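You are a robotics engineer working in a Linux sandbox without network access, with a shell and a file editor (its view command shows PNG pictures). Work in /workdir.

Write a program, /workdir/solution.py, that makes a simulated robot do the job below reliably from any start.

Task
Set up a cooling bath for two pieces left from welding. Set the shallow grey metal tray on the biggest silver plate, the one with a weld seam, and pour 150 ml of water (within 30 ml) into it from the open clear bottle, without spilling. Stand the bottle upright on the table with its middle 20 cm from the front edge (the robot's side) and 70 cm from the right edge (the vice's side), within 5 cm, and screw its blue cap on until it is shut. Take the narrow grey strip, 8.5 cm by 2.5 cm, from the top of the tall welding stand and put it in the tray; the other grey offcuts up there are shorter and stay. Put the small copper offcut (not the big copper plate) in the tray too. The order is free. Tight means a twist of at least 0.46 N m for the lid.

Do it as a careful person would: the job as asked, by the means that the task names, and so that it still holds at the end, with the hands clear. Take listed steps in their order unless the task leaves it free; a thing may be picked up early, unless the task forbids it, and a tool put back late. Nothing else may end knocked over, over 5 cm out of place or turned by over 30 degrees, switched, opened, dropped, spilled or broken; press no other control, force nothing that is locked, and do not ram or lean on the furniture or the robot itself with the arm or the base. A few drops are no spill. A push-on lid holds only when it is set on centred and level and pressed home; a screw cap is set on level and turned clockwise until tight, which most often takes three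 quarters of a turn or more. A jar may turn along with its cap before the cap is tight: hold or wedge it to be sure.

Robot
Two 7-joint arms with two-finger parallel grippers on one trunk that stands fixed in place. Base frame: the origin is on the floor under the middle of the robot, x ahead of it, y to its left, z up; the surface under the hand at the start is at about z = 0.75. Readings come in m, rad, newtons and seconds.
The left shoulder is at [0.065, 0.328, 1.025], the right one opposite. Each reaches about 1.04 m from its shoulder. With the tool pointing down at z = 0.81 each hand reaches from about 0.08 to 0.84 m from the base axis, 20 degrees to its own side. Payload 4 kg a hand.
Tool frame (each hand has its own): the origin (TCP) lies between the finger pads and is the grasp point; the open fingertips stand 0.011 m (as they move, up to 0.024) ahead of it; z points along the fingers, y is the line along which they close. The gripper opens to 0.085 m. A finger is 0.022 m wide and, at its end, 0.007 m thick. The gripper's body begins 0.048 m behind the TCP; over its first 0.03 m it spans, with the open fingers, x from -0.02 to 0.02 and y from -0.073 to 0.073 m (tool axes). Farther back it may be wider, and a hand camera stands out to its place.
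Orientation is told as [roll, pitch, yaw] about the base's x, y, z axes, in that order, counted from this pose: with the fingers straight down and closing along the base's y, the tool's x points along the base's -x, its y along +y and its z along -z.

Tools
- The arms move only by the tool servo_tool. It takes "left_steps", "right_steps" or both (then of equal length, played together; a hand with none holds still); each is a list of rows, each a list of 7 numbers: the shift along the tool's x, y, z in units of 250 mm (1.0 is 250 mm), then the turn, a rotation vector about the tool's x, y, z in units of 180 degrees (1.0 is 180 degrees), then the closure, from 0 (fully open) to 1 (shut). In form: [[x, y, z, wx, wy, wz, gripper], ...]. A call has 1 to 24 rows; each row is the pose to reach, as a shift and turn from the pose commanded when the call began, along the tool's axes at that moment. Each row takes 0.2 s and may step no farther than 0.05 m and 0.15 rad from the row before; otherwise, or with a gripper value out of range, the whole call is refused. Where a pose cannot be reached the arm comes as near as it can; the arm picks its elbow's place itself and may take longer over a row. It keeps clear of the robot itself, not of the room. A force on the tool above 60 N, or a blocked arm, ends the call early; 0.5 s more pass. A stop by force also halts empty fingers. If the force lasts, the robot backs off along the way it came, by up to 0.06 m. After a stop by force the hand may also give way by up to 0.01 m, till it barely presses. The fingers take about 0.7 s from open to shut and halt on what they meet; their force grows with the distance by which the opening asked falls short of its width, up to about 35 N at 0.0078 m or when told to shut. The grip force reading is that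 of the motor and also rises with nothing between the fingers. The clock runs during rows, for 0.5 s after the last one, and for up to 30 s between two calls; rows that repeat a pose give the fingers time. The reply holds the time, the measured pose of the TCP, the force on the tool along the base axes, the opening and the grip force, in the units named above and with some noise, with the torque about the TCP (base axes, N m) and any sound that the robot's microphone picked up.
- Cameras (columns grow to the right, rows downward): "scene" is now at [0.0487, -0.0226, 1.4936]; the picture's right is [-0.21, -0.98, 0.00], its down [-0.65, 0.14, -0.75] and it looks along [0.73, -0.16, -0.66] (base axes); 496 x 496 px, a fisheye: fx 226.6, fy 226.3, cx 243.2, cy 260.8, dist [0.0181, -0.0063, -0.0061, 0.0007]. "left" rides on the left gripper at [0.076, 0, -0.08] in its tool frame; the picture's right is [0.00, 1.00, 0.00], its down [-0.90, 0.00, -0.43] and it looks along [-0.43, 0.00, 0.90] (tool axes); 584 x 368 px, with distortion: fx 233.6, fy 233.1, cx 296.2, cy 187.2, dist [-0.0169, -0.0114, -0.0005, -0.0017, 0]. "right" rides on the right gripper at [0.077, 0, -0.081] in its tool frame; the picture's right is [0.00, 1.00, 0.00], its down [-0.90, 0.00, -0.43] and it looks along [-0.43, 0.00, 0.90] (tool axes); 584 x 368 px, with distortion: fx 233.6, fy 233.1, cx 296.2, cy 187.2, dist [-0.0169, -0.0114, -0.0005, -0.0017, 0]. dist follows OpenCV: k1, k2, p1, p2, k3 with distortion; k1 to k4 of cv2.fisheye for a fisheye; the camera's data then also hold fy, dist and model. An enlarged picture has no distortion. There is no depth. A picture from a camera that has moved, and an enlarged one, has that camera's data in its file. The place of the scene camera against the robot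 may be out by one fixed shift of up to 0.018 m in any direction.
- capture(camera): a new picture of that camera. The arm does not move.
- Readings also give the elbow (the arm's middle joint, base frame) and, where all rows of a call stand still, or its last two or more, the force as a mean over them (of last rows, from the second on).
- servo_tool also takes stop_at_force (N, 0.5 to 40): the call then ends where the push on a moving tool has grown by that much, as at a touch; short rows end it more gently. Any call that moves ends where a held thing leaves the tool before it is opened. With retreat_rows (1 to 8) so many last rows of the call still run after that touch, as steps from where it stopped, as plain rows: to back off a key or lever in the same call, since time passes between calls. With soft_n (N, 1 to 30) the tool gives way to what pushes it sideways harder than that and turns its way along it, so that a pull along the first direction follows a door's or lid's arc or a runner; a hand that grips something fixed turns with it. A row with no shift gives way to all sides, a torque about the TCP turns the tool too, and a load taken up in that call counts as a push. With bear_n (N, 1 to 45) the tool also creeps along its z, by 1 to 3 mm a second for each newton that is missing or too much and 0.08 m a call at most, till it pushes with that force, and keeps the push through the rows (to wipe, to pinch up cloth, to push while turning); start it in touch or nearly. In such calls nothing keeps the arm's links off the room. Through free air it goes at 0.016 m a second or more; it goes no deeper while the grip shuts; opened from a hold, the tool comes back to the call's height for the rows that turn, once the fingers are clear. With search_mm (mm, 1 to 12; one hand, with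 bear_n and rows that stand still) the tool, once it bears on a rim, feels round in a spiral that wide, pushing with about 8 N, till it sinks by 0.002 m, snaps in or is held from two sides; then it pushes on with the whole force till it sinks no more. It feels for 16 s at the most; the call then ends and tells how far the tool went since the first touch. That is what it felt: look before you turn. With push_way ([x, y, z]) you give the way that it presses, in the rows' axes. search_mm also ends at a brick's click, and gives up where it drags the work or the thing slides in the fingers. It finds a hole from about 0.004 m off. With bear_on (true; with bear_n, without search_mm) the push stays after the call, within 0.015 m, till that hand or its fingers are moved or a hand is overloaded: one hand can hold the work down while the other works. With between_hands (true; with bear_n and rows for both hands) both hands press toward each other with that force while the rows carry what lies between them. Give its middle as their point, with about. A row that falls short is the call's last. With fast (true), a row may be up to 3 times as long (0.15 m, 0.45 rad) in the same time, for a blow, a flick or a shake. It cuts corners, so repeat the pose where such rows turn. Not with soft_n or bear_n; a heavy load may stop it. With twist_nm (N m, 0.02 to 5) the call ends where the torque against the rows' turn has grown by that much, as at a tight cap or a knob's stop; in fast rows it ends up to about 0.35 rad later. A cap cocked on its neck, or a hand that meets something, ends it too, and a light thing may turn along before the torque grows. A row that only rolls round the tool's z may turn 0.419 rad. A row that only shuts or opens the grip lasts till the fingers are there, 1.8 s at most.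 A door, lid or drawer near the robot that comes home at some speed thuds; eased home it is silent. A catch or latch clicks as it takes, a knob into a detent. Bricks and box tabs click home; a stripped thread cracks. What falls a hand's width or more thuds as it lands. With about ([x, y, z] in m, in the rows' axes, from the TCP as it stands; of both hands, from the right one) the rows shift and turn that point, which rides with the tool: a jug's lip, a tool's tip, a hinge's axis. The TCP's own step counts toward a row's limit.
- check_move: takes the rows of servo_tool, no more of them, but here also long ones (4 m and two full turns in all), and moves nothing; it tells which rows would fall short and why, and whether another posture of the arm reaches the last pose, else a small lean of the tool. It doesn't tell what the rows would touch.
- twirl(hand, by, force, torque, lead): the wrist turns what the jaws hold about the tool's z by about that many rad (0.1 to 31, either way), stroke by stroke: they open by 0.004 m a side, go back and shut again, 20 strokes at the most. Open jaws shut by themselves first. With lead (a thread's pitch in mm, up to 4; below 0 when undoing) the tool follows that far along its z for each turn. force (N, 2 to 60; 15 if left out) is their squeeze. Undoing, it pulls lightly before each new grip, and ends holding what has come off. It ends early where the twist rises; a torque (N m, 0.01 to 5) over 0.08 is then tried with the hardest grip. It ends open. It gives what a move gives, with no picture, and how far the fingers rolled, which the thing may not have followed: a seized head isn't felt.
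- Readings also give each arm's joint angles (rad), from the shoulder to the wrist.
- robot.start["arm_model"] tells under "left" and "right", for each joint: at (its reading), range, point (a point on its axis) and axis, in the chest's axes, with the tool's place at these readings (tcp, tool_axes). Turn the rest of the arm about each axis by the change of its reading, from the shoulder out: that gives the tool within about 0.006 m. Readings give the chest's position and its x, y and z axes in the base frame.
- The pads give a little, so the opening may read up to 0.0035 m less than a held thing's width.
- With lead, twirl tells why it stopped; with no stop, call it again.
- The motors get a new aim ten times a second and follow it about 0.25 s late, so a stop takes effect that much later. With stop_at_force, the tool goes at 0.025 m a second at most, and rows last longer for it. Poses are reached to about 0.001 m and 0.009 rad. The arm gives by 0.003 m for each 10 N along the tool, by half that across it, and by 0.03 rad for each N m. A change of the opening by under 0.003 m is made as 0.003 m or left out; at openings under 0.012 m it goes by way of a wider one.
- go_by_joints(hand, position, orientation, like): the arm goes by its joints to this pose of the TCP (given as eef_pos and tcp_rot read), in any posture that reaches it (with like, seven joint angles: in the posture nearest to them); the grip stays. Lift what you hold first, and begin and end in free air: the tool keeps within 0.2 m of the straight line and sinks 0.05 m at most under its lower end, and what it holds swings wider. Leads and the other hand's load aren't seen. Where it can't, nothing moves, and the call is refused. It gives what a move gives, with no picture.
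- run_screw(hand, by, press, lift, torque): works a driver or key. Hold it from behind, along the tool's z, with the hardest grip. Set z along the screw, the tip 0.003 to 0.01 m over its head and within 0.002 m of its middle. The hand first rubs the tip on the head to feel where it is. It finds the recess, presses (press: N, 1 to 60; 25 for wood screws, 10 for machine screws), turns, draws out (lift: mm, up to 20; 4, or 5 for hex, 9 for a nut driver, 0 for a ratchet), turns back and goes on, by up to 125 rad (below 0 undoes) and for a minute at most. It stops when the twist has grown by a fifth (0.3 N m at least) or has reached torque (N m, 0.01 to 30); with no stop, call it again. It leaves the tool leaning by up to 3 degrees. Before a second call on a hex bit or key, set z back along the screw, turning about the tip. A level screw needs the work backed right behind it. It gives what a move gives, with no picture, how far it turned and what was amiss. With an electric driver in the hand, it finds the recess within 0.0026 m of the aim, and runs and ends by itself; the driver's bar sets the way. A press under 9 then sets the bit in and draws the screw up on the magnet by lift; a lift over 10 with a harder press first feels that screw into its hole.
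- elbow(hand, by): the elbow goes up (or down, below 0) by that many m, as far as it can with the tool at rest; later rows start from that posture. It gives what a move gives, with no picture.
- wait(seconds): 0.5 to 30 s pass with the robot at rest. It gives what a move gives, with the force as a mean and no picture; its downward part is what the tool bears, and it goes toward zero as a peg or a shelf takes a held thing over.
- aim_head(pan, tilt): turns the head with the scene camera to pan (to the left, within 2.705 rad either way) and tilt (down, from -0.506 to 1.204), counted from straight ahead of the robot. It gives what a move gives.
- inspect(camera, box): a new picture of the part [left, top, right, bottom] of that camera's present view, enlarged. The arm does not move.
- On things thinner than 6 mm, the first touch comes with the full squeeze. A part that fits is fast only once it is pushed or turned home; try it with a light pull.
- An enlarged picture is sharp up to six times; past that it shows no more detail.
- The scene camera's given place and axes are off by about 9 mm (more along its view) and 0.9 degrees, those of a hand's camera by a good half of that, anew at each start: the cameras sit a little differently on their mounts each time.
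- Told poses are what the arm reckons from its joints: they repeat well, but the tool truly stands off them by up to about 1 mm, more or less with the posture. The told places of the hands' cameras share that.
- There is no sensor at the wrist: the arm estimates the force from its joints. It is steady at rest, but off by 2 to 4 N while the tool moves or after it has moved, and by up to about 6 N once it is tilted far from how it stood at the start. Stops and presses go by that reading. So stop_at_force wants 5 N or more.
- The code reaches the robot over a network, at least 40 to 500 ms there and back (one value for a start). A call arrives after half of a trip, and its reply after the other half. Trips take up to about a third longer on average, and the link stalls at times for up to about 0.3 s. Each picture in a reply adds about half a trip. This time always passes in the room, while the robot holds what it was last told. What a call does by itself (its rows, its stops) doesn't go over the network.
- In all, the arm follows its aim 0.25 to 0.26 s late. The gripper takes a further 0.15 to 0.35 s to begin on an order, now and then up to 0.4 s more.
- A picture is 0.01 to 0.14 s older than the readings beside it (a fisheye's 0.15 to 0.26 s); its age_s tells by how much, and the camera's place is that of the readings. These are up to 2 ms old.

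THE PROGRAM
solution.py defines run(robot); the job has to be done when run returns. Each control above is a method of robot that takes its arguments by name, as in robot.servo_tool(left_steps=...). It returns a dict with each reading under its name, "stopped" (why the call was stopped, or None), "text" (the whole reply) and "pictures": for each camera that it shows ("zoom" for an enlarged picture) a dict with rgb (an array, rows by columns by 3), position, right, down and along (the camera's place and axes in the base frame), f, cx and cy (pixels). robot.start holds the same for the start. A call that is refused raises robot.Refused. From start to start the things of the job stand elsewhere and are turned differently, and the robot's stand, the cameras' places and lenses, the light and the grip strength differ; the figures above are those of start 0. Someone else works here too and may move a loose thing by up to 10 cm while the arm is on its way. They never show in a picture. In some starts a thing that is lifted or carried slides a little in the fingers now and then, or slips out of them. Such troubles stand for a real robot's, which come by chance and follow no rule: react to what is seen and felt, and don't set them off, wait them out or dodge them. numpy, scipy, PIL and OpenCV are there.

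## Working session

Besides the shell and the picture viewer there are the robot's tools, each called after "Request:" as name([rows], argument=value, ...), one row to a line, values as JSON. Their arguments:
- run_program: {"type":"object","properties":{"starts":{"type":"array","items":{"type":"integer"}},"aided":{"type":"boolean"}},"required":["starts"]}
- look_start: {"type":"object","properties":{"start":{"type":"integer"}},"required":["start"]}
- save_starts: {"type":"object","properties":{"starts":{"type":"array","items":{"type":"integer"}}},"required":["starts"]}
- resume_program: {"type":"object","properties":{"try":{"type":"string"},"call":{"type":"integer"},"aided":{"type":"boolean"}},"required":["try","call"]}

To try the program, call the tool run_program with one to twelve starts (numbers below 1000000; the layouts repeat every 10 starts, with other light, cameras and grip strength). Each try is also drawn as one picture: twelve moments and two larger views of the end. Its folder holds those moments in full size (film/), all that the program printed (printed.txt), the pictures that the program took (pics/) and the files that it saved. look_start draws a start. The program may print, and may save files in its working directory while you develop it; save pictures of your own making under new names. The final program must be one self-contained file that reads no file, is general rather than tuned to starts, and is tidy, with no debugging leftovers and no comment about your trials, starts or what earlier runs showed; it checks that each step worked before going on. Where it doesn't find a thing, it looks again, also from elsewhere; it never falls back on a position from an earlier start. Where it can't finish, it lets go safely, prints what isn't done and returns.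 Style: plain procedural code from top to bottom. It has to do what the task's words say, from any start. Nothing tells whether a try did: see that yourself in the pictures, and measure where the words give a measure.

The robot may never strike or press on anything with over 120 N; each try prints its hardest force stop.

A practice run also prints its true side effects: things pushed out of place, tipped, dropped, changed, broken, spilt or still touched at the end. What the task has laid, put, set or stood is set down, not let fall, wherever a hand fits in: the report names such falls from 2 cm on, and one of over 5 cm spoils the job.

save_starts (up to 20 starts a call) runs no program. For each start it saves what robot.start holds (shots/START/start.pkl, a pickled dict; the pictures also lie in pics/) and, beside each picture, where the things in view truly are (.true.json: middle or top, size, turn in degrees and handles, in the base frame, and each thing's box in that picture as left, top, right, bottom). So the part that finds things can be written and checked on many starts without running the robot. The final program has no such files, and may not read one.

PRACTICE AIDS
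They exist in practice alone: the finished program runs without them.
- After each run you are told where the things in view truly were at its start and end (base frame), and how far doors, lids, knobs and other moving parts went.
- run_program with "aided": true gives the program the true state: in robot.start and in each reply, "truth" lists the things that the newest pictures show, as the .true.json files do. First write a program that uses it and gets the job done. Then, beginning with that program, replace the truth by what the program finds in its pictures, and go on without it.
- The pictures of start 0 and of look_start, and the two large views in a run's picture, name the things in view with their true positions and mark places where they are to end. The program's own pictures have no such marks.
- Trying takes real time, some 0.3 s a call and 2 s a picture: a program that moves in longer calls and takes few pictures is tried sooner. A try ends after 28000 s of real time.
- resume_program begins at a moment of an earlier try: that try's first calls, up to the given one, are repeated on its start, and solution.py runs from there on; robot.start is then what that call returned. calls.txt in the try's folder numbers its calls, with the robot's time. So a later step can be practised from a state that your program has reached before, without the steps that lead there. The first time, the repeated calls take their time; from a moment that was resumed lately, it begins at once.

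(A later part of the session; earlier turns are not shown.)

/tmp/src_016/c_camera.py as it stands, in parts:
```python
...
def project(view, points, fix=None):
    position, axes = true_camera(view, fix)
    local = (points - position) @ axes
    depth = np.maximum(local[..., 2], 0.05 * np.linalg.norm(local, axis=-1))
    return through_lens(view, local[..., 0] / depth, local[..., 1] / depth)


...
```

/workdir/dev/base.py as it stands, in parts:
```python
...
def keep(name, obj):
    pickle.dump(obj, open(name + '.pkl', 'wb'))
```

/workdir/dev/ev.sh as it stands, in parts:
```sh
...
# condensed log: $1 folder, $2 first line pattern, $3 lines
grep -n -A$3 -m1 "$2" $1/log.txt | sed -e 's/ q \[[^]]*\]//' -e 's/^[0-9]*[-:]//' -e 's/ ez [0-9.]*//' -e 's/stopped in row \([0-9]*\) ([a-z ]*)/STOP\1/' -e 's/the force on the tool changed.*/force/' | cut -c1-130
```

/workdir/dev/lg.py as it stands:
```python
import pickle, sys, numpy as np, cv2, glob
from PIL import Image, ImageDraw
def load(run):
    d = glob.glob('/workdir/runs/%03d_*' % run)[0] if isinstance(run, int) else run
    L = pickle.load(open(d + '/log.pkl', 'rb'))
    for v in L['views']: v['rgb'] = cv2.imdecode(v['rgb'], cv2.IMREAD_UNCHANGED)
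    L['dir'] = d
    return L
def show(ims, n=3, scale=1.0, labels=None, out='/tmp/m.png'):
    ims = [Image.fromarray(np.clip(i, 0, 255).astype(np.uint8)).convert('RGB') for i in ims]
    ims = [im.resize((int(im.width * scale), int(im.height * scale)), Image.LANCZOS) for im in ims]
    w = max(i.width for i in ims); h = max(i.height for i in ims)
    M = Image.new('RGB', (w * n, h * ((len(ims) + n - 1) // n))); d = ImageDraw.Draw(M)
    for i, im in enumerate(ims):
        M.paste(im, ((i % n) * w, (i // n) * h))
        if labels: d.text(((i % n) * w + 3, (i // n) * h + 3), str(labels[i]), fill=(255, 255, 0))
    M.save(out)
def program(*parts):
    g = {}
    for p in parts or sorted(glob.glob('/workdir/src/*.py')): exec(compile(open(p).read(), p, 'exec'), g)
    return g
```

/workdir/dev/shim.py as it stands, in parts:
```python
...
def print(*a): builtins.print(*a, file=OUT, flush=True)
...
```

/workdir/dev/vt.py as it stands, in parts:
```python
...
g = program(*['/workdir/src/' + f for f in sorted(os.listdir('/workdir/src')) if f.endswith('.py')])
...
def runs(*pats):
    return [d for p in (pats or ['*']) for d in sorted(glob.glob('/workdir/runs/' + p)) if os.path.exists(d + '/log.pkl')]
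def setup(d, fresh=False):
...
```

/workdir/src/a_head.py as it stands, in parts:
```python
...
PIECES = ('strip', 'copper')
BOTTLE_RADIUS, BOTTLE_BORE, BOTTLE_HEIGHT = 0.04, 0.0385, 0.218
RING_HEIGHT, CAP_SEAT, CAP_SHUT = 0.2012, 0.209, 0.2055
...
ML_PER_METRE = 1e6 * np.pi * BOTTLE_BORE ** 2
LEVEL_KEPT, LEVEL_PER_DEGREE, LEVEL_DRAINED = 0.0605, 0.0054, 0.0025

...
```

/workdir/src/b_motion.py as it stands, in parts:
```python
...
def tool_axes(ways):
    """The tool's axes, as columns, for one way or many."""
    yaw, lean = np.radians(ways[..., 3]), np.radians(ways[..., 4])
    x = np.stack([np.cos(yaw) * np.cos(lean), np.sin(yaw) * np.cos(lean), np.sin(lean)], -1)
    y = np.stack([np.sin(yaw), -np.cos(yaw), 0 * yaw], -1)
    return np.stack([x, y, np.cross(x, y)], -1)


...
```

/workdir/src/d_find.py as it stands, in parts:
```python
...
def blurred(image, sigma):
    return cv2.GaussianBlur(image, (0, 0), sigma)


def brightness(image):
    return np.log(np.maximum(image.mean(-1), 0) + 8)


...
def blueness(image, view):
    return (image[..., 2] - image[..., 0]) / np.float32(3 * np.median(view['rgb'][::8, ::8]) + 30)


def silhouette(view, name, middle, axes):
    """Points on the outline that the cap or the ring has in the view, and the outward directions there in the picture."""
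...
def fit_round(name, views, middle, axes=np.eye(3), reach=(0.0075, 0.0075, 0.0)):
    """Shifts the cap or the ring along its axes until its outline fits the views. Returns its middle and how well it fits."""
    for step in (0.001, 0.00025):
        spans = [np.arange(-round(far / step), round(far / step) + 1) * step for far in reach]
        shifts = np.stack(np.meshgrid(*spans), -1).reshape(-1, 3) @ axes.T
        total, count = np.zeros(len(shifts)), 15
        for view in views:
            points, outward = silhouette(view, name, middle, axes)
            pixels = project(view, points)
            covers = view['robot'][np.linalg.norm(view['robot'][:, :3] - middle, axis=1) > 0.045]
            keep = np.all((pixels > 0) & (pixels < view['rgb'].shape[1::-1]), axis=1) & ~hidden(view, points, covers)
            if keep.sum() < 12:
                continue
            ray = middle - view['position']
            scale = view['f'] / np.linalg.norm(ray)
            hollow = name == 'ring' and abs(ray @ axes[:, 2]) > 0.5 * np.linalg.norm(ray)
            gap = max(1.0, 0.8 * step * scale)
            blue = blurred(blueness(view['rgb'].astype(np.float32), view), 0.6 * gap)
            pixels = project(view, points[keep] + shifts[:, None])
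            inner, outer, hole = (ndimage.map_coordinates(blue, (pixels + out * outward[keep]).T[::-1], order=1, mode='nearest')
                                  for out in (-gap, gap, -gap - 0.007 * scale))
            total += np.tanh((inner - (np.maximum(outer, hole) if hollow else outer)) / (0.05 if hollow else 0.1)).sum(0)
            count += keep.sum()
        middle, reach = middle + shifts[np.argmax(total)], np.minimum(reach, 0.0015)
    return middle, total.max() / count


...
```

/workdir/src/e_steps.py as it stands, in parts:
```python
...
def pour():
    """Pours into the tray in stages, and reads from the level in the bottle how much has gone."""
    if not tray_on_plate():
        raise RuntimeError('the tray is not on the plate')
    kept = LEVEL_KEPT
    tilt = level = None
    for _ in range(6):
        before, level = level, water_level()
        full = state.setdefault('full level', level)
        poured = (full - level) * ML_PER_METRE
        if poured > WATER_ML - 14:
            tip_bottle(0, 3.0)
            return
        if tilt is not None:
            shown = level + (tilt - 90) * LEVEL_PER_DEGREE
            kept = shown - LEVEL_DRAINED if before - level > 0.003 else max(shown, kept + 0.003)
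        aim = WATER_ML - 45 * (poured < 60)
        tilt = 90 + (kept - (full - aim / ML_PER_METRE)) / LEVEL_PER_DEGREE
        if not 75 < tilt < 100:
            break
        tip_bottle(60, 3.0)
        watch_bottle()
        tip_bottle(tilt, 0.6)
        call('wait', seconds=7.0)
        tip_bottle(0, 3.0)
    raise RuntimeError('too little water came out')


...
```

Request:
run_program(starts=[30,31,32,33,34,35,36,37,38,39], aided=true)

```text
start 30: the program ran to its end; ended at 264 s after 121 calls; force stops 0; side effects: spilled 146 ml or g; water bottle is still touched; something was spilt; picture: runs/018_start30/film.png
truly, at the start (base frame, m): sample tray middle [0.374, 0.015, 0.765], turned -153.0 degrees; welded sample plate middle [0.542, -0.24, 0.753], turned -111.0 degrees; water bottle middle [0.356, -0.188, 0.859], turned 102.0 degrees; welding table middle [0.947, -0.126, 0.375], turned -90.0 degrees; run-off strip middle [0.622, 0.297, 1.161], turned -90.0 degrees; copper offcut middle [0.233, -0.048, 0.752], turned -21.0 degrees; stainless shim middle [0.617, 0.375, 1.161], turned -76.0 degrees; air valve middle [0.44, 0.441, 0.814], turned to 0.0 degrees (shut 0.0, open 90.0); steel offcut middle [0.715, 0.307, 1.162], turned -86.0 degrees; lid middle [0.42, -0.32, 0.758], turned -90.0 degrees; jig lever middle [0.33, 0.551, 0.819], turned to 0.0 degrees (shut 0.0, open 90.0); steel offcut middle [0.775, 0.314, 1.161], turned -88.0 degrees; scouring pad middle [0.56, -0.39, 0.761]
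truly, at the end (base frame, m): sample tray middle [0.374, 0.015, 0.765], turned -153.0 degrees; welded sample plate middle [0.542, -0.24, 0.753], turned -111.0 degrees; water bottle middle [0.393, -0.271, 0.89], turned 116.0 degrees; welding table middle [0.947, -0.126, 0.375], turned -90.0 degrees; run-off strip middle [0.622, 0.297, 1.161], turned -90.0 degrees; copper offcut middle [0.233, -0.048, 0.752], turned -21.0 degrees; lid middle [0.42, -0.32, 0.758], turned -90.0 degrees; scouring pad middle [0.56, -0.39, 0.761]; steel block middle [0.66, -0.39, 0.775], turned -85.0 degrees; 3 mm test coupon middle [0.6, -0.005, 0.751], turned -88.0 degrees; marker pen middle [0.54, -0.57, 0.759], turned -75.0 degrees; 3 mm test coupon middle [0.6, 0.065, 0.751], turned -93.0 degrees; wire brush middle [0.785, -0.25, 0.77], turned -86.0 degrees; 1.5 mm test coupon middle [0.715, -0.005, 0.751], turned -91.0 degrees
truly, parts that move: air valve turns from 0 (shut) to 90 (open) degrees: 0 at the start, 0 to 0 on the way, 0 at the end; jig lever turns from 0 (shut) to 90 (open) degrees: 0 at the start, 0 to 0 on the way, 0 at the end; vice screw handle turns from 0 (shut) to 2448 (open) degrees: 0 at the start, 0 to 0 on the way, 0 at the end; vice jaw slides from 0 (shut) to 34 (open) mm: 0 at the start, 0 to 0 on the way, 0 at the end
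levels [0.0908 0.0668 0.0624 0.0608] ml 140 looks 18

start 31: the program ran to its end; ended at 229 s after 103 calls; force stops 0; side effects: spilled 149 ml or g; water bottle is still touched; something was spilt; picture: runs/018_start31/film.png
truly, at the start (base frame, m): sample tray middle [0.331, 0.083, 0.765], turned 64.0 degrees; welded sample plate middle [0.695, -0.24, 0.753], turned 89.0 degrees; water bottle middle [0.39, -0.207, 0.859], turned -127.0 degrees; welding table middle [0.997, -0.126, 0.375], turned -90.0 degrees; run-off strip middle [0.672, 0.297, 1.161], turned -90.0 degrees; copper offcut middle [0.282, -0.067, 0.752], turned -12.0 degrees; stainless shim middle [0.667, 0.375, 1.161], turned -76.0 degrees; air valve middle [0.49, 0.441, 0.814], turned to 0.0 degrees (shut 0.0, open 90.0); jig lever middle [0.38, 0.551, 0.819], turned to 0.0 degrees (shut 0.0, open 90.0); lid middle [0.47, -0.32, 0.758], turned -90.0 degrees; steel offcut middle [0.765, 0.307, 1.162], turned -86.0 degrees; scouring pad middle [0.61, -0.39, 0.761]
truly, at the end (base frame, m): sample tray middle [0.331, 0.083, 0.765], turned 64.0 degrees; welded sample plate middle [0.695, -0.24, 0.753], turned 89.0 degrees; water bottle middle [0.542, -0.266, 0.887], turned -112.0 degrees; welding table middle [0.997, -0.126, 0.375], turned -90.0 degrees; run-off strip middle [0.672, 0.297, 1.161], turned -90.0 degrees; copper offcut middle [0.282, -0.067, 0.752], turned -12.0 degrees; lid middle [0.47, -0.32, 0.758], turned -90.0 degrees; scouring pad middle [0.61, -0.39, 0.761]; steel block middle [0.71, -0.39, 0.775], turned -85.0 degrees; 3 mm test coupon middle [0.65, -0.005, 0.751], turned -88.0 degrees; wire brush middle [0.835, -0.25, 0.77], turned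 -86.0 degrees; marker pen middle [0.59, -0.57, 0.759], turned -75.0 degrees; 1.5 mm test coupon middle [0.765, -0.005, 0.751], turned -91.0 degrees; 3 mm test coupon middle [0.65, 0.065, 0.751], turned -93.0 degrees; pliers middle [0.772, -0.6, 0.758], turned -100.0 degrees; 1.5 mm test coupon middle [0.765, 0.065, 0.751], turned -87.0 degrees
truly, parts that move: air valve turns from 0 (shut) to 90 (open) degrees: 0 at the start, 0 to 0 on the way, 0 at the end; jig lever turns from 0 (shut) to 90 (open) degrees: 0 at the start, 0 to 0 on the way, 0 at the end; vice screw handle turns from 0 (shut) to 2448 (open) degrees: 0 at the start, 0 to 0 on the way, 0 at the end; vice jaw slides from 0 (shut) to 34 (open) mm: 0 at the start, 0 to 0 on the way, 0 at the end; locating dowel slides from 0 (shut) to 12 (open) mm: 0 at the start, 0 to 0 on the way, 0 at the end
levels [0.0888 0.0656 0.0576] ml 145 looks 15

start 32: the program ran to its end; ended at 237 s after 103 calls; force stops 0; side effects: spilled 153 ml or g; water bottle is still touched; something was spilt; picture: runs/018_start32/film.png
truly, at the start (base frame, m): sample tray middle [0.373, 0.271, 0.765], turned 2.0 degrees; welded sample plate middle [0.564, -0.179, 0.753], turned -3.0 degrees; water bottle middle [0.344, 0.033, 0.859], turned 4.0 degrees; welding table middle [0.947, -0.076, 0.375], turned -90.0 degrees; run-off strip middle [0.622, 0.347, 1.161], turned -90.0 degrees; copper offcut middle [0.319, -0.071, 0.752], turned -34.0 degrees; stainless shim middle [0.617, 0.425, 1.161], turned -76.0 degrees; steel offcut middle [0.715, 0.357, 1.162], turned -86.0 degrees; air valve middle [0.44, 0.491, 0.814], turned to 0.0 degrees (shut 0.0, open 90.0); lid middle [0.42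, -0.27, 0.758], turned -90.0 degrees; steel offcut middle [0.775, 0.364, 1.161], turned -88.0 degrees; jig lever middle [0.33, 0.601, 0.819], turned to 0.0 degrees (shut 0.0, open 90.0); scouring pad middle [0.56, -0.34, 0.761]; marker pen middle [0.54, -0.52, 0.759], turned -75.0 degrees
truly, at the end (base frame, m): sample tray middle [0.373, 0.271, 0.765], turned 2.0 degrees; welded sample plate middle [0.564, -0.179, 0.753], turned -3.0 degrees; water bottle middle [0.41, -0.204, 0.886], turned 29.0 degrees; welding table middle [0.947, -0.076, 0.375], turned -90.0 degrees; copper offcut middle [0.319, -0.071, 0.752], turned -34.0 degrees; lid middle [0.42, -0.27, 0.758], turned -90.0 degrees; scouring pad middle [0.56, -0.34, 0.761]; steel block middle [0.66, -0.34, 0.775], turned -85.0 degrees; 3 mm test coupon middle [0.6, 0.045, 0.751], turned -88.0 degrees; marker pen middle [0.54, -0.52, 0.759], turned -75.0 degrees; 3 mm test coupon middle [0.6, 0.115, 0.751], turned -93.0 degrees; wire brush middle [0.785, -0.2, 0.77], turned -86.0 degrees; 1.5 mm test coupon middle [0.715, 0.045, 0.751], turned -91.0 degrees; vice screw handle middle [0.534, -0.779, 0.816], turned to 0.0 degrees (shut 0.0, open 2448.0); vice jaw middle [0.603, -0.76, 0.822], slid to 0.0 (shut 0.0, open 0.034)
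truly, parts that move: air valve turns from 0 (shut) to 90 (open) degrees: 0 at the start, 0 to 0 on the way, 0 at the end; jig lever turns from 0 (shut) to 90 (open) degrees: 0 at the start, 0 to 0 on the way, 0 at the end; vice screw handle turns from 0 (shut) to 2448 (open) degrees: 0 at the start, 0 to 0 on the way, 0 at the end; vice jaw slides from 0 (shut) to 34 (open) mm: 0 at the start, 0 to 0 on the way, 0 at the end
levels [0.0856 0.0608 0.0528] ml 153 looks 15

start 33: the program ran to its end; ended at 298 s after 121 calls; force stops 0; side effects: spilled 147 ml or g; water bottle is still touched; something was spilt; picture: runs/018_start33/film.png
truly, at the start (base frame, m): sample tray middle [0.284, 0.214, 0.765], turned -165.0 degrees; welded sample plate middle [0.649, -0.229, 0.753], turned 155.0 degrees; water bottle middle [0.408, -0.153, 0.859], turned 16.0 degrees; welding table middle [0.947, -0.176, 0.375], turned -90.0 degrees; run-off strip middle [0.622, 0.247, 1.161], turned -90.0 degrees; copper offcut middle [0.428, 0.072, 0.752], turned 59.0 degrees; stainless shim middle [0.617, 0.325, 1.161], turned -76.0 degrees; air valve middle [0.44, 0.391, 0.814], turned to 0.0 degrees (shut 0.0, open 90.0); steel offcut middle [0.715, 0.257, 1.162], turned -86.0 degrees; jig lever middle [0.33, 0.501, 0.819], turned to 0.0 degrees (shut 0.0, open 90.0); lid middle [0.42, -0.37, 0.758], turned -90.0 degrees; steel offcut middle [0.775, 0.264, 1.161], turned -88.0 degrees; scouring pad middle [0.56, -0.44, 0.761]
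truly, at the end (base frame, m): sample tray middle [0.284, 0.214, 0.765], turned -165.0 degrees; welded sample plate middle [0.649, -0.229, 0.753], turned 155.0 degrees; water bottle middle [0.497, -0.255, 0.889], turned 29.0 degrees; welding table middle [0.947, -0.176, 0.375], turned -90.0 degrees; run-off strip middle [0.622, 0.247, 1.161], turned -90.0 degrees; copper offcut middle [0.428, 0.072, 0.752], turned 59.0 degrees; lid middle [0.42, -0.37, 0.758], turned -90.0 degrees; scouring pad middle [0.56, -0.44, 0.761]; 3 mm test coupon middle [0.6, -0.055, 0.751], turned -88.0 degrees; steel block middle [0.66, -0.44, 0.775], turned -85.0 degrees; 3 mm test coupon middle [0.6, 0.015, 0.751], turned -93.0 degrees; wire brush middle [0.785, -0.3, 0.77], turned -86.0 degrees; 1.5 mm test coupon middle [0.715, -0.055, 0.751], turned -91.0 degrees; 1.5 mm test coupon middle [0.715, 0.015, 0.751], turned -87.0 degrees; 3 mm test coupon middle [0.6, 0.085, 0.751], turned -89.0 degrees; marker pen middle [0.54, -0.62, 0.759], turned -75.0 degrees
truly, parts that move: air valve turns from 0 (shut) to 90 (open) degrees: 0 at the start, 0 to 0 on the way, 0 at the end; jig lever turns from 0 (shut) to 90 (open) degrees: 0 at the start, 0 to 0 on the way, 0 at the end; vice screw handle turns from 0 (shut) to 2448 (open) degrees: 0 at the start, 0 to 0 on the way, 0 at the end; vice jaw slides from 0 (shut) to 34 (open) mm: 0 at the start, 0 to 0 on the way, 0 at the end; locating dowel slides from 0 (shut) to 12 (open) mm: 0 at the start, 0 to 0 on the way, 0 at the end
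levels [0.0864 0.0616 0.0572 0.0552] ml 145 looks 18

start 34: the program ran to its end; ended at 256 s after 120 calls; force stops 0; side effects: spilled 154 ml or g; water bottle is still touched; something was spilt; picture: runs/018_start34/film.png
truly, at the start (base frame, m): sample tray middle [0.271, 0.131, 0.765], turned 52.0 degrees; welded sample plate middle [0.673, -0.181, 0.753], turned 100.0 degrees; water bottle middle [0.243, -0.073, 0.859], turned 21.0 degrees; welding table middle [0.947, -0.126, 0.375], turned -90.0 degrees; run-off strip middle [0.622, 0.297, 1.161], turned -90.0 degrees; copper offcut middle [0.357, -0.322, 0.752], turned 9.0 degrees; stainless shim middle [0.617, 0.375, 1.161], turned -76.0 degrees; air valve middle [0.44, 0.441, 0.814], turned to 0.0 degrees (shut 0.0, open 90.0); steel offcut middle [0.715, 0.307, 1.162], turned -86.0 degrees; lid middle [0.42, -0.32, 0.758], turned -90.0 degrees; jig lever middle [0.33, 0.551, 0.819], turned to 0.0 degrees (shut 0.0, open 90.0); steel offcut middle [0.775, 0.314, 1.161], turned -88.0 degrees; scouring pad middle [0.56, -0.39, 0.761]
truly, at the end (base frame, m): sample tray middle [0.271, 0.131, 0.765], turned 52.0 degrees; welded sample plate middle [0.673, -0.181, 0.753], turned 100.0 degrees; water bottle middle [0.519, -0.208, 0.887], turned 46.0 degrees; welding table middle [0.947, -0.126, 0.375], turned -90.0 degrees; copper offcut middle [0.357, -0.322, 0.752], turned 9.0 degrees; lid middle [0.42, -0.32, 0.758], turned -90.0 degrees; scouring pad middle [0.56, -0.39, 0.761]; 3 mm test coupon middle [0.6, -0.005, 0.751], turned -88.0 degrees; steel block middle [0.66, -0.39, 0.775], turned -85.0 degrees; wire brush middle [0.785, -0.25, 0.77], turned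 -86.0 degrees; 1.5 mm test coupon middle [0.715, -0.005, 0.751], turned -91.0 degrees; 1.5 mm test coupon middle [0.715, 0.065, 0.751], turned -87.0 degrees; marker pen middle [0.54, -0.57, 0.759], turned -75.0 degrees
truly, parts that move: air valve turns from 0 (shut) to 90 (open) degrees: 0 at the start, 0 to 0 on the way, 0 at the end; jig lever turns from 0 (shut) to 90 (open) degrees: 0 at the start, 0 to 0 on the way, 0 at the end; vice screw handle turns from 0 (shut) to 2448 (open) degrees: 0 at the start, 0 to 0 on the way, 0 at the end; vice jaw slides from 0 (shut) to 34 (open) mm: 0 at the start, 0 to 0 on the way, 0 at the end; locating dowel slides from 0 (shut) to 12 (open) mm: 0 at the start, 0 to 0 on the way, 0 at the end
levels [0.0836 0.0604 0.0508] ml 153 looks 21

start 35: the program ran to its end; ended at 257 s after 100 calls; force stops 0; side effects: spilled 149 ml or g; water bottle is still touched; something was spilt; picture: runs/018_start35/film.png
truly, at the start (base frame, m): sample tray middle [0.287, 0.083, 0.765], turned 152.0 degrees; welded sample plate middle [0.652, -0.192, 0.753], turned 84.0 degrees; water bottle middle [0.459, -0.098, 0.859], turned -99.0 degrees; welding table middle [0.947, -0.176, 0.375], turned -90.0 degrees; run-off strip middle [0.622, 0.247, 1.161], turned -90.0 degrees; copper offcut middle [0.231, -0.152, 0.752], turned 24.0 degrees; stainless shim middle [0.617, 0.325, 1.161], turned -76.0 degrees; air valve middle [0.44, 0.391, 0.814], turned to 0.0 degrees (shut 0.0, open 90.0); steel offcut middle [0.715, 0.257, 1.162], turned -86.0 degrees; jig lever middle [0.33, 0.501, 0.819], turned to 0.0 degrees (shut 0.0, open 90.0); lid middle [0.42, -0.37, 0.758], turned -90.0 degrees;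 steel offcut middle [0.775, 0.264, 1.161], turned -88.0 degrees; scouring pad middle [0.56, -0.44, 0.761]
truly, at the end (base frame, m): sample tray middle [0.287, 0.083, 0.765], turned 152.0 degrees; welded sample plate middle [0.652, -0.192, 0.753], turned 84.0 degrees; water bottle middle [0.506, -0.222, 0.891], turned -104.0 degrees; welding table middle [0.947, -0.176, 0.375], turned -90.0 degrees; copper offcut middle [0.231, -0.152, 0.752], turned 24.0 degrees; lid middle [0.42, -0.37, 0.758], turned -90.0 degrees; 3 mm test coupon middle [0.6, -0.055, 0.751], turned -88.0 degrees; scouring pad middle [0.56, -0.44, 0.761]; 3 mm test coupon middle [0.6, 0.015, 0.751], turned -93.0 degrees; 1.5 mm test coupon middle [0.715, -0.055, 0.751], turned -91.0 degrees; steel block middle [0.66, -0.44, 0.775], turned -85.0 degrees; wire brush middle [0.785, -0.3, 0.77], turned -86.0 degrees; 1.5 mm test coupon middle [0.715, 0.015, 0.751], turned -87.0 degrees; 1.5 mm test coupon middle [0.715, 0.085, 0.751], turned -92.0 degrees; marker pen middle [0.54, -0.62, 0.759], turned -75.0 degrees
truly, parts that move: air valve turns from 0 (shut) to 90 (open) degrees: 0 at the start, 0 to 0 on the way, 0 at the end; jig lever turns from 0 (shut) to 90 (open) degrees: 0 at the start, 0 to 0 on the way, 0 at the end; vice screw handle turns from 0 (shut) to 2448 (open) degrees: 0 at the start, 0 to 0 on the way, 0 at the end; vice jaw slides from 0 (shut) to 34 (open) mm: 0 at the start, 0 to 0 on the way, 0 at the end
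levels [0.1028 0.0808 0.0724] ml 142 looks 14

start 36: the program ran to its end; ended at 232 s after 103 calls; force stops 0; side effects: spilled 146 ml or g; water bottle is still touched; something was spilt; picture: runs/018_start36/film.png
truly, at the start (base frame, m): sample tray middle [0.425, 0.283, 0.765], turned 17.0 degrees; welded sample plate middle [0.651, -0.136, 0.753], turned 83.0 degrees; water bottle middle [0.452, -0.023, 0.859], turned 168.0 degrees; welding table middle [0.947, -0.076, 0.375], turned -90.0 degrees; run-off strip middle [0.622, 0.347, 1.161], turned -90.0 degrees; copper offcut middle [0.263, -0.108, 0.752], turned -178.0 degrees; stainless shim middle [0.617, 0.425, 1.161], turned -76.0 degrees; steel offcut middle [0.715, 0.357, 1.162], turned -86.0 degrees; air valve middle [0.44, 0.491, 0.814], turned to 0.0 degrees (shut 0.0, open 90.0); lid middle [0.42, -0.27, 0.758], turned -90.0 degrees; steel offcut middle [0.775, 0.364, 1.161], turned -88.0 degrees; jig lever middle [0.33, 0.601, 0.819], turned to 0.0 degrees (shut 0.0, open 90.0); scouring pad middle [0.56, -0.34, 0.761]; marker pen middle [0.54, -0.52, 0.759], turned -75.0 degrees
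truly, at the end (base frame, m): sample tray middle [0.425, 0.283, 0.765], turned 17.0 degrees; welded sample plate middle [0.651, -0.136, 0.753], turned 83.0 degrees; water bottle middle [0.497, -0.164, 0.886], turned 175.0 degrees; welding table middle [0.947, -0.076, 0.375], turned -90.0 degrees; copper offcut middle [0.263, -0.108, 0.752], turned -178.0 degrees; lid middle [0.42, -0.27, 0.758], turned -90.0 degrees; scouring pad middle [0.56, -0.34, 0.761]; steel block middle [0.66, -0.34, 0.775], turned -85.0 degrees; 3 mm test coupon middle [0.6, 0.045, 0.751], turned -88.0 degrees; wire brush middle [0.785, -0.2, 0.77], turned -86.0 degrees; 3 mm test coupon middle [0.6, 0.115, 0.751], turned -93.0 degrees; 1.5 mm test coupon middle [0.715, 0.045, 0.751], turned -91.0 degrees; marker pen middle [0.54, -0.52, 0.759], turned -75.0 degrees; 1.5 mm test coupon middle [0.715, 0.115, 0.751], turned -87.0 degrees; vice screw handle middle [0.534, -0.779, 0.816], turned to 0.0 degrees (shut 0.0, open 2448.0); 1.5 mm test coupon middle [0.715, 0.185, 0.751], turned -92.0 degrees
truly, parts that move: air valve turns from 0 (shut) to 90 (open) degrees: 0 at the start, 0 to 0 on the way, 0 at the end; jig lever turns from 0 (shut) to 90 (open) degrees: 0 at the start, 0 to 0 on the way, 0 at the end; vice screw handle turns from 0 (shut) to 2448 (open) degrees: 0 at the start, 0 to 0 on the way, 0 at the end; vice jaw slides from 0 (shut) to 34 (open) mm: 0 at the start, 0 to 0 on the way, 0 at the end; locating dowel slides from 0 (shut) to 12 (open) mm: 0 at the start, 0 to 0 on the way, 0 at the end
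levels [0.0928 0.0704 0.0624] ml 142 looks 15

start 37: the program ran to its end; ended at 240 s after 103 calls; force stops 0; side effects: spilled 164 ml or g; water bottle is still touched; something was spilt; picture: runs/018_start37/film.png
truly, at the start (base frame, m): sample tray middle [0.39, 0.253, 0.765], turned -31.0 degrees; welded sample plate middle [0.609, -0.144, 0.753], turned 29.0 degrees; water bottle middle [0.442, -0.023, 0.859], turned -8.0 degrees; welding table middle [0.997, -0.126, 0.375], turned -90.0 degrees; run-off strip middle [0.672, 0.297, 1.161], turned -90.0 degrees; copper offcut middle [0.276, -0.237, 0.752], turned -54.0 degrees; stainless shim middle [0.667, 0.375, 1.161], turned -76.0 degrees; air valve middle [0.49, 0.441, 0.814], turned to 0.0 degrees (shut 0.0, open 90.0); jig lever middle [0.38, 0.551, 0.819], turned to 0.0 degrees (shut 0.0, open 90.0); lid middle [0.47, -0.32, 0.758], turned -90.0 degrees; steel offcut middle [0.765, 0.307, 1.162], turned -86.0 degrees; scouring pad middle [0.61, -0.39, 0.761]
truly, at the end (base frame, m): sample tray middle [0.39, 0.253, 0.765], turned -31.0 degrees; welded sample plate middle [0.609, -0.144, 0.753], turned 29.0 degrees; water bottle middle [0.459, -0.171, 0.886], turned -6.0 degrees; welding table middle [0.997, -0.126, 0.375], turned -90.0 degrees; copper offcut middle [0.276, -0.237, 0.752], turned -54.0 degrees; lid middle [0.47, -0.32, 0.758], turned -90.0 degrees; 3 mm test coupon middle [0.65, -0.005, 0.751], turned -88.0 degrees; scouring pad middle [0.61, -0.39, 0.761]; 3 mm test coupon middle [0.65, 0.065, 0.751], turned -93.0 degrees; steel block middle [0.71, -0.39, 0.775], turned -85.0 degrees; 1.5 mm test coupon middle [0.765, -0.005, 0.751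], turned -91.0 degrees; 3 mm test coupon middle [0.65, 0.135, 0.751], turned -89.0 degrees; marker pen middle [0.59, -0.57, 0.759], turned -75.0 degrees; 1.5 mm test coupon middle [0.765, 0.065, 0.751], turned -87.0 degrees; wire brush middle [0.835, -0.25, 0.77], turned -86.0 degrees
truly, parts that move: air valve turns from 0 (shut) to 90 (open) degrees: 0 at the start, 0 to 0 on the way, 0 at the end; jig lever turns from 0 (shut) to 90 (open) degrees: 0 at the start, 0 to 0 on the way, 0 at the end; vice screw handle turns from 0 (shut) to 2448 (open) degrees: 0 at the start, 0 to 0 on the way, 0 at the end; vice jaw slides from 0 (shut) to 34 (open) mm: 0 at the start, 0 to 0 on the way, 0 at the end
levels [0.0904 0.0696 0.058 ] ml 151 looks 15

start 38: the program ran to its end; ended at 275 s after 123 calls; force stops 0; side effects: spilled 158 ml or g; water bottle is still touched; something was spilt; picture: runs/018_start38/film.png
truly, at the start (base frame, m): sample tray middle [0.316, 0.179, 0.765], turned 126.0 degrees; welded sample plate middle [0.529, -0.193, 0.753], turned -89.0 degrees; water bottle middle [0.265, -0.069, 0.859], turned -24.0 degrees; welding table middle [0.947, -0.076, 0.375], turned -90.0 degrees; run-off strip middle [0.622, 0.347, 1.161], turned -90.0 degrees; copper offcut middle [0.227, -0.166, 0.752], turned -142.0 degrees; stainless shim middle [0.617, 0.425, 1.161], turned -76.0 degrees; steel offcut middle [0.715, 0.357, 1.162], turned -86.0 degrees; air valve middle [0.44, 0.491, 0.814], turned to 0.0 degrees (shut 0.0, open 90.0); lid middle [0.42, -0.27, 0.758], turned -90.0 degrees; steel offcut middle [0.775, 0.364, 1.161], turned -88.0 degrees; jig lever middle [0.33, 0.601, 0.819], turned to 0.0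 degrees (shut 0.0, open 90.0); scouring pad middle [0.56, -0.34, 0.761]; marker pen middle [0.54, -0.52, 0.759], turned -75.0 degrees
truly, at the end (base frame, m): sample tray middle [0.316, 0.179, 0.765], turned 126.0 degrees; welded sample plate middle [0.529, -0.193, 0.753], turned -89.0 degrees; water bottle middle [0.375, -0.222, 0.887], turned -2.0 degrees; welding table middle [0.947, -0.076, 0.375], turned -90.0 degrees; run-off strip middle [0.622, 0.347, 1.161], turned -90.0 degrees; copper offcut middle [0.227, -0.166, 0.752], turned -142.0 degrees; lid middle [0.42, -0.27, 0.758], turned -90.0 degrees; scouring pad middle [0.56, -0.34, 0.761]; steel block middle [0.66, -0.34, 0.775], turned -85.0 degrees; marker pen middle [0.54, -0.52, 0.759], turned -75.0 degrees; 3 mm test coupon middle [0.6, 0.045, 0.751], turned -88.0 degrees; vice screw handle middle [0.534, -0.779, 0.816], turned to 0.0 degrees (shut 0.0, open 2448.0); 3 mm test coupon middle [0.6, 0.115, 0.751], turned -93.0 degrees; wire brush middle [0.785, -0.2, 0.77], turned -86.0 degrees; vice jaw middle [0.603, -0.76, 0.822], slid to 0.0 (shut 0.0, open 0.034)
truly, parts that move: air valve turns from 0 (shut) to 90 (open) degrees: 0 at the start, 0 to 0 on the way, 0 at the end; jig lever turns from 0 (shut) to 90 (open) degrees: 0 at the start, 0 to 0 on the way, 0 at the end; vice screw handle turns from 0 (shut) to 2448 (open) degrees: 0 at the start, 0 to 0 on the way, 0 at the end; vice jaw slides from 0 (shut) to 34 (open) mm: 0 at the start, 0 to 0 on the way, 0 at the end
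levels [0.0884 0.0648 0.0604 0.056 ] ml 151 looks 19

start 39: the program ran to its end; ended at 231 s after 103 calls; force stops 0; side effects: spilled 148 ml or g; water bottle is still touched; something was spilt; picture: runs/018_start39/film.png
truly, at the start (base frame, m): sample tray middle [0.34, 0.175, 0.765], turned 133.0 degrees; welded sample plate middle [0.663, -0.213, 0.753], turned -173.0 degrees; water bottle middle [0.452, -0.018, 0.859], turned -56.0 degrees; welding table middle [0.997, -0.126, 0.375], turned -90.0 degrees; run-off strip middle [0.672, 0.297, 1.161], turned -90.0 degrees; copper offcut middle [0.308, -0.143, 0.752], turned -90.0 degrees; stainless shim middle [0.667, 0.375, 1.161], turned -76.0 degrees; air valve middle [0.49, 0.441, 0.814], turned to 0.0 degrees (shut 0.0, open 90.0); jig lever middle [0.38, 0.551, 0.819], turned to 0.0 degrees (shut 0.0, open 90.0); lid middle [0.47, -0.32, 0.758], turned -90.0 degrees; steel offcut middle [0.765, 0.307, 1.162], turned -86.0 degrees; scouring pad middle [0.61, -0.39, 0.761]
truly, at the end (base frame, m): sample tray middle [0.34, 0.175, 0.765], turned 133.0 degrees; welded sample plate middle [0.663, -0.213, 0.753], turned -173.0 degrees; water bottle middle [0.512, -0.241, 0.889], turned -37.0 degrees; welding table middle [0.997, -0.126, 0.375], turned -90.0 degrees; run-off strip middle [0.672, 0.297, 1.161], turned -90.0 degrees; copper offcut middle [0.308, -0.143, 0.752], turned -90.0 degrees; lid middle [0.47, -0.32, 0.758], turned -90.0 degrees; scouring pad middle [0.61, -0.39, 0.761]; steel block middle [0.71, -0.39, 0.775], turned -85.0 degrees; 3 mm test coupon middle [0.65, -0.005, 0.751], turned -88.0 degrees; wire brush middle [0.835, -0.25, 0.77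], turned -86.0 degrees; 3 mm test coupon middle [0.65, 0.065, 0.751], turned -93.0 degrees; marker pen middle [0.59, -0.57, 0.759], turned -75.0 degrees; 1.5 mm test coupon middle [0.765, -0.005, 0.751], turned -91.0 degrees; 1.5 mm test coupon middle [0.765, 0.065, 0.751], turned -87.0 degrees
truly, parts that move: air valve turns from 0 (shut) to 90 (open) degrees: 0 at the start, 0 to 0 on the way, 0 at the end; jig lever turns from 0 (shut) to 90 (open) degrees: 0 at the start, 0 to 0 on the way, 0 at the end; vice screw handle turns from 0 (shut) to 2448 (open) degrees: 0 at the start, 0 to 0 on the way, 0 at the end; vice jaw slides from 0 (shut) to 34 (open) mm: 0 at the start, 0 to 0 on the way, 0 at the end
levels [0.086  0.0628 0.0548] ml 145 looks 15
```

```bash
cd /workdir; sed -i "s/0.04, 0.0385, 0.218/0.04, 0.039, 0.218/; s/0.0605, 0.0054, 0.0025/0.0595, 0.0054, 0.001/" src/a_head.py; sed -i "s/WATER_ML - 14/WATER_ML - 16/" src/e_steps.py; for s in 34 37 38; do echo == $s; grep -E "^(<< water|!!|   line|   neck|>> tip_bottle \[np|>> grip|>> stand|<< touch|   find.*bottle)" runs/018_start$s/log.txt | sed -e 's/middle.*true//' -e 's/np.float64//' | cut -c1-90 | tail -n +6 | tr '\n' ';' | tr -s ' '; echo; done
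```

```text
== 34
 find#9 bottle [('s', 19)] [0.2427, -0.0728, 0.75, 0.0] err mm [-0.3 0.2 0. ] yaw 0.0 ; neck [11.5 -4.3 81. ] ', [0.242, -0.073, 0.859], 0); neck [11. -4.1 81.2] ', [0.241, -0.074, 0.889], 0); neck [11. -4. 81.2] ', [0.37, -0.13, 0.889], 0); neck [11. -2.9 82.2] ', [0.498, -0.188, 0.888], 0); neck [ 1.8 -1.8 81.9] ', [0.519, -0.198, 0.887], 0); neck [ 1.8 -1.6 81.7] ', [0.521, -0.207, 0.886], 0);>> stand_bottle []; neck [ 1.5 -1.6 82.2] ', [0.52, -0.207, 0.887], 0);<< touch_down 0.0003;>> grip_anew [0.118]; find#10 bottle [('s', 27)] [0.52, -0.2074, 0.75, 0.0] err mm [-0. -0.4 0. ] yaw 0.0 c; neck [-0.5 -1.7 82.7] ', [0.519, -0.208, 0.859], 0); neck [-0.3 -1.7 82.9] ', [0.519, -0.208, 0.886], 1); neck [-0.3 -1.7 83.2] ', [0.519, -0.208, 0.887], 0); neck [-0.3 -1.7 83. ] ', [0.518, -0.208, 0.886], 0); line 32 0.0836 0.72; neck [-1.3 -1.7 83.2] ', [0.526, -0.207, 0.894], 15); line 34 0.084 0.7; neck [-0.3 -1.7 83.2] ', [0.534, -0.206, 0.891], 30); line 36 0.0832 0.67;<< water_level 0.0836; neck [-0.7 -1.7 82.5] ', [0.546, -0.203, 0.867], 60);>> tip_bottle [(89.89787335935706), 0.6]; neck [ 0.8 -1.6 83. ] ', [0.52, -0.208, 0.888], 1); line 39 0.06 0.7; neck [ 0.5 -1.6 82.5] ', [0.526, -0.205, 0.893], 15); line 41 0.06 0.71; neck [ 0. -1.6 82.5] ', [0.534, -0.205, 0.893], 30); line 43 0.0604 0.64;<< water_level 0.0604; neck [-0.7 -1.5 82.2] ', [0.546, -0.203, 0.867], 60);>> tip_bottle [(91.10383001029045), 0.6]; neck [-0.2 -1.5 83. ] ', [0.52, -0.208, 0.888], 0); line 46 0.0508 0.72; neck [-1.7 -1.5 83.5] ', [0.526, -0.207, 0.894], 15); line 48 0.052 0.69; neck [-0.2 -1.5 82.7] ', [0.534, -0.207, 0.892], 30); line 50 0.05 0.6;<< water_level 0.0508;
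== 37
 find#9 bottle [('s', 19)] [0.4434, -0.0238, 0.75, 0.0] err mm [ 1.4 -0.8 0. ] yaw 0.0 ; neck [ 1.8 1. 83.4] ', [0.443, -0.023, 0.859], 0); neck [ 1.8 0.7 83.2] ', [0.443, -0.023, 0.886], 0); neck [ 1. 0.5 83.2] ', [0.455, -0.158, 0.887], 1); neck [ 0.7 0.6 83.4] ', [0.458, -0.168, 0.886], 0); neck [ 1. 0.5 83.2] ', [0.458, -0.168, 0.887], 0); line 25 0.0888 0.63; neck [ 0.5 0.5 83.4] ', [0.465, -0.168, 0.894], 15); line 27 0.0904 0.61; neck [ 0.5 0.5 83.7] ', [0.472, -0.167, 0.892], 30); line 29 0.0912 0.62;<< water_level 0.0904; neck [-0.8 0.4 82.4] ', [0.483, -0.164, 0.866], 60);>> tip_bottle [(88.6386141000978), 0.6]; neck [ 0.2 0.3 82.2] ', [0.459, -0.17, 0.887], 0); line 32 0.0676 0.61; neck [-0.3 0.3 82.7] ', [0.466, -0.169, 0.893], 15); line 34 0.0688 0.64; neck [-1.8 0.3 82.7] ', [0.472, -0.166, 0.892], 30); line 36 0.0712 0.62;<< water_level 0.0696; neck [-1.5 0.2 82.5] ', [0.484, -0.166, 0.866], 60);>> tip_bottle [(90.28901519547563), 0.6]; neck [-1.5 0.3 82. ] ', [0.459, -0.169, 0.887], 0); line 39 0.0572 0.67; neck [-2. 0.2 82.7] ', [0.466, -0.169, 0.893], 15); line 41 0.0584 0.61; neck [-2. 0.1 82.5] ', [0.472, -0.167, 0.891], 30); line 43 0.0588 0.57;<< water_level 0.058;
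== 38
 find#9 bottle [('s', 19)] [0.265, -0.0691, 0.75, 0.0] err mm [ 0. -0.1 0. ] yaw 0.0 c; neck [-0.5 -2.5 82.9] ', [0.264, -0.069, 0.859], 0); neck [-0.7 -2.5 83.2] ', [0.264, -0.069, 0.888], 0); neck [-1.8 -2.5 83.2] ', [0.348, -0.182, 0.887], 0); neck [-2. -2.4 83.2] ', [0.376, -0.222, 0.888], 1); neck [-1.8 -2.2 83.4] ', [0.375, -0.221, 0.887], 1); line 25 0.0888 0.68; neck [-1.7 -2.2 83.2] ', [0.382, -0.22, 0.895], 15); line 27 0.0884 0.64; neck [-1.5 -2.2 82.9] ', [0.389, -0.218, 0.893], 30); line 29 0.088 0.65;<< water_level 0.0884; neck [-1.7 -2.2 82.7] ', [0.402, -0.217, 0.868], 60);>> tip_bottle [(89.00898447046818), 0.6]; neck [-3. -2.2 83.2] ', [0.375, -0.22, 0.888], 0); line 32 0.0652 0.67; neck [-3.5 -2.2 83.4] ', [0.382, -0.219, 0.894], 14); line 34 0.0648 0.67; neck [-3.5 -2.1 83.2] ', [0.389, -0.219, 0.893], 30); line 36 0.0644 0.65;<< water_level 0.0648; neck [-3. -2.1 82.7] ', [0.402, -0.217, 0.868], 60);>> tip_bottle [(90.1408670473275), 0.6]; neck [-3.5 -2.1 83.4] ', [0.375, -0.221, 0.888], 0); line 39 0.0612 0.7; neck [-3.5 -2.1 83.4] ', [0.382, -0.22, 0.894], 14); line 41 0.06 0.67; neck [-3.3 -2.1 83.2] ', [0.389, -0.219, 0.893], 30); line 43 0.0596 0.62;<< water_level 0.0604; neck [-3.3 -2. 82.9] ', [0.402, -0.217, 0.868], 60);>> tip_bottle [(90.457934809372), 0.6]; neck [-3.8 -2. 83.4] ', [0.375, -0.221, 0.888], 1); line 46 0.0568 0.7; neck [-3. -2. 83.] ', [0.382, -0.22, 0.894], 15); line 48 0.0556 0.68; neck [-3.5 -2. 83.2] ', [0.39, -0.218, 0.893], 30); line 50 0.0556 0.62;<< water_level 0.056;
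```

```bash
cd /workdir; cat > /tmp/a.py <<'EOF'
import sys,glob,pickle; sys.path.insert(0,'dev')
from vt import *
ims=[]
for d,i,nk in (('018_start34',20,(1.5,-1.6,82.2)),('018_start34',22,(1.5,-1.6,82.2)),('016_start20',61,(.5,-1.5,81.2)),('016_start22',49,(-1.5,.5,83.7))):
    L=setup('/workdir/runs/'+d); v=L['views'][i]
    p,a=v['tool']['left']; axes=a@tool_axes(np.array([0,0,0,0,81.])).T; pivot=p+.002*axes[:,0]
    ring,fit=fit_round('ring',[v],pivot+axes@[0,0,.0832],axes,(.012,.004,.028)); r2,f2=fit_round('ring',[v],pivot+axes@np.array(nk)/1000,axes,(.001,.001,.001))
    print((ring-pivot)@axes*1000,fit,(r2-pivot)@axes*1000,f2)
    px=project(v,silhouette(v,'ring',ring,axes)[0]); px2=project(v,silhouette(v,'ring',r2,axes)[0])
    y0=max(int(px[:,1].mean())-16,0); K=7
    crop=v['rgb'][y0:y0+32,190:400]; bl=np.clip(blueness(crop.astype(np.float32),v)*600+60,0,255).astype(np.uint8)
    im=cv2.resize(crop,None,fx=K,fy=K,interpolation=cv2.INTER_CUBIC)
    for P,c in ((px,(255,0,0)),(px2,(0,255,0))):
        for x,y in (P-[190,y0]+.5)*K: cv2.circle(im,(int(x),int(y)),2,c,-1)
    ims.append(im)
show(ims,1)
EOF
OMP_NUM_THREADS=1 python /tmp/a.py
```

```text
[11.5  -4.25 80.95] 0.3989389101664225 [ 2.  -2.1 82.2] 0.38123737970987953
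[-2.25 -3.   82.7 ] 0.36239611307779945 [ 1.75 -1.85 82.2 ] 0.3535374005635579
[ 6.   -3.25 80.7 ] 0.36179993947347006 [ 0.5 -1.5 80.7] 0.3419533093770345
[-5.75  1.75 84.7 ] 0.42403478622436525 [-1.5   0.5  83.95] 0.4264287312825521
```

View /tmp/m.png

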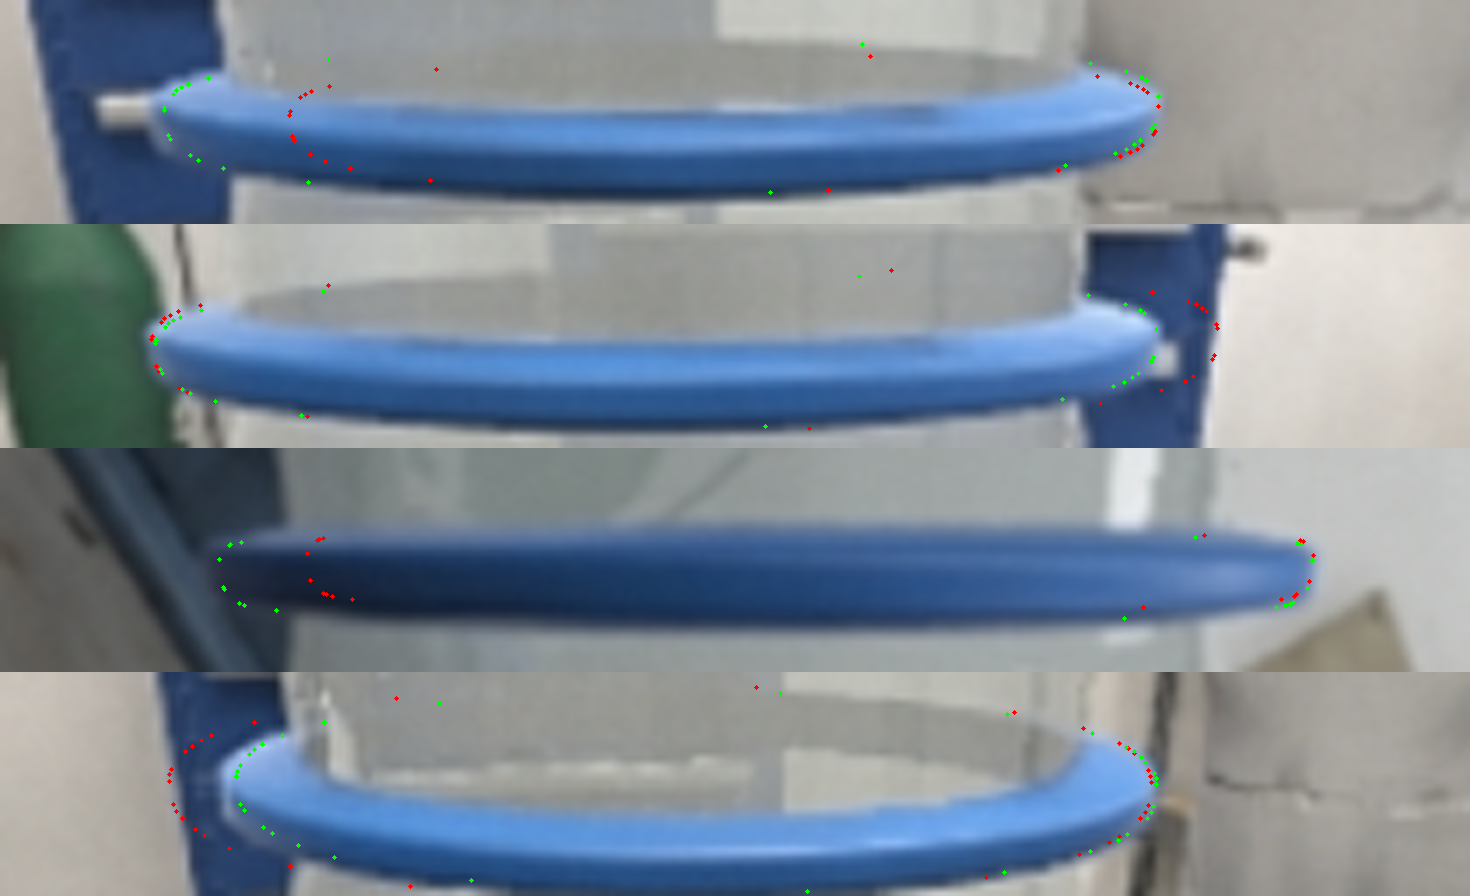

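```bash
cd /workdir; python - <<'EOF'
p='src/d_find.py'; s=open(p).read()
old=s[s.index("            blue = blurred(blueness(view['rgb']"):s.index("            count += keep.sum()")]
new='''            image = blurred(view['rgb'].astype(np.float32), 0.6 * gap)
            pixels = project(view, points[keep] + shifts[:, None])
            inner, outer, hole = (cv2.remap(image, (pixels + out * outward[keep]).astype(np.float32), None, cv2.INTER_LINEAR,
                                            borderMode=cv2.BORDER_REPLICATE) for out in (-gap, gap, -gap - 0.007 * scale))
            blue = blueness(inner, view)
            if hollow:
                contrast = 2 * (blue - np.maximum(blueness(outer, view), blueness(hole, view)))
            else:
                contrast = blue - blueness(outer, view) + WB * np.clip(blue / WC, 0, 1) * np.abs(brightness(inner) - brightness(outer))
            total += np.tanh(contrast / 0.1).sum(1)
'''
s=s.replace(old,new); open(p,'w').write(s)
EOF
cat > dev/vring.py <<'EOF'
import sys,glob,pickle; sys.path.insert(0,'dev')
from vt import *
def job(d):
    L=setup(d); out={}
    for P in PARS:
        g.update(P); R=[]
        for v in L['views']:
            if v['camera']!='left' or 'dist' not in v or not .07<v['width']['left']<.083: continue
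            p,a=v['tool']['left']; axes=a@tool_axes(np.array([0,0,0,0,81.])).T; pivot=p+.002*axes[:,0]
            if p[2]<.85: continue
            ring,fit=fit_round('ring',[v],pivot+axes@[0,0,.0832],axes,(.012,.004,.028))
            R.append([*(ring-pivot)@axes*1000,fit,v['id']])
        out[str(P)]=np.array(R)
    return d,out
PARS=eval(sys.argv[1])
from multiprocessing import Pool
with Pool(2) as p: res=p.map(job,runs(*sys.argv[2:]),1)
for P in PARS:
    bad=[];jit=[];fits=[];n=0
    for d,o in res:
        R=o[str(P)]; 
        if len(R)<3: continue
        m=np.median(R[:,1]); ok=abs(R[:,1]-m)<1; n+=len(R); bad+=['%s#%d'%(d[-2:],r[4]) for r in R[~ok]]; jit+=list(np.abs(np.diff(R[ok,0]))); fits+=list(R[:,3])
    print(P,n,'bad',len(bad),bad[:10],'jitter mean %.2f p95 %.2f max %.1f fit min %.2f med %.2f'%(np.mean(jit),np.percentile(jit,95),max(jit),min(fits),np.median(fits)))
EOF
OMP_NUM_THREADS=1 python dev/vring.py "[dict(WB=0,WC=.1),dict(WB=.15,WC=.1),dict(WB=.3,WC=.1),dict(WB=.3,WC=.2),dict(WB=.5,WC=.2)]" '016*' '018*'
```

```text
{'WB': 0, 'WC': 0.1} 222 bad 10 ['20#61', '20#69', '22#49', '31#20', '32#22', '34#20', '34#21', '34#22', '39#30', '39#37'] jitter mean 0.47 p95 1.75 max 3.5 fit min 0.35 med 0.46
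{'WB': 0.15, 'WC': 0.1} 222 bad 5 ['20#61', '20#69', '34#21', '39#30', '39#37'] jitter mean 0.40 p95 1.25 max 2.5 fit min 0.46 med 0.59
{'WB': 0.3, 'WC': 0.1} 222 bad 4 ['20#61', '20#69', '34#21', '39#30'] jitter mean 0.51 p95 1.25 max 7.5 fit min 0.52 med 0.65
{'WB': 0.3, 'WC': 0.2} 222 bad 6 ['20#61', '20#69', '32#30', '34#21', '39#30', '39#37'] jitter mean 0.40 p95 1.00 max 2.3 fit min 0.46 med 0.63
{'WB': 0.5, 'WC': 0.2} 222 bad 7 ['20#61', '20#69', '32#30', '34#21', '34#40', '39#30', '39#37'] jitter mean 0.46 p95 1.25 max 3.0 fit min 0.49 med 0.66
```

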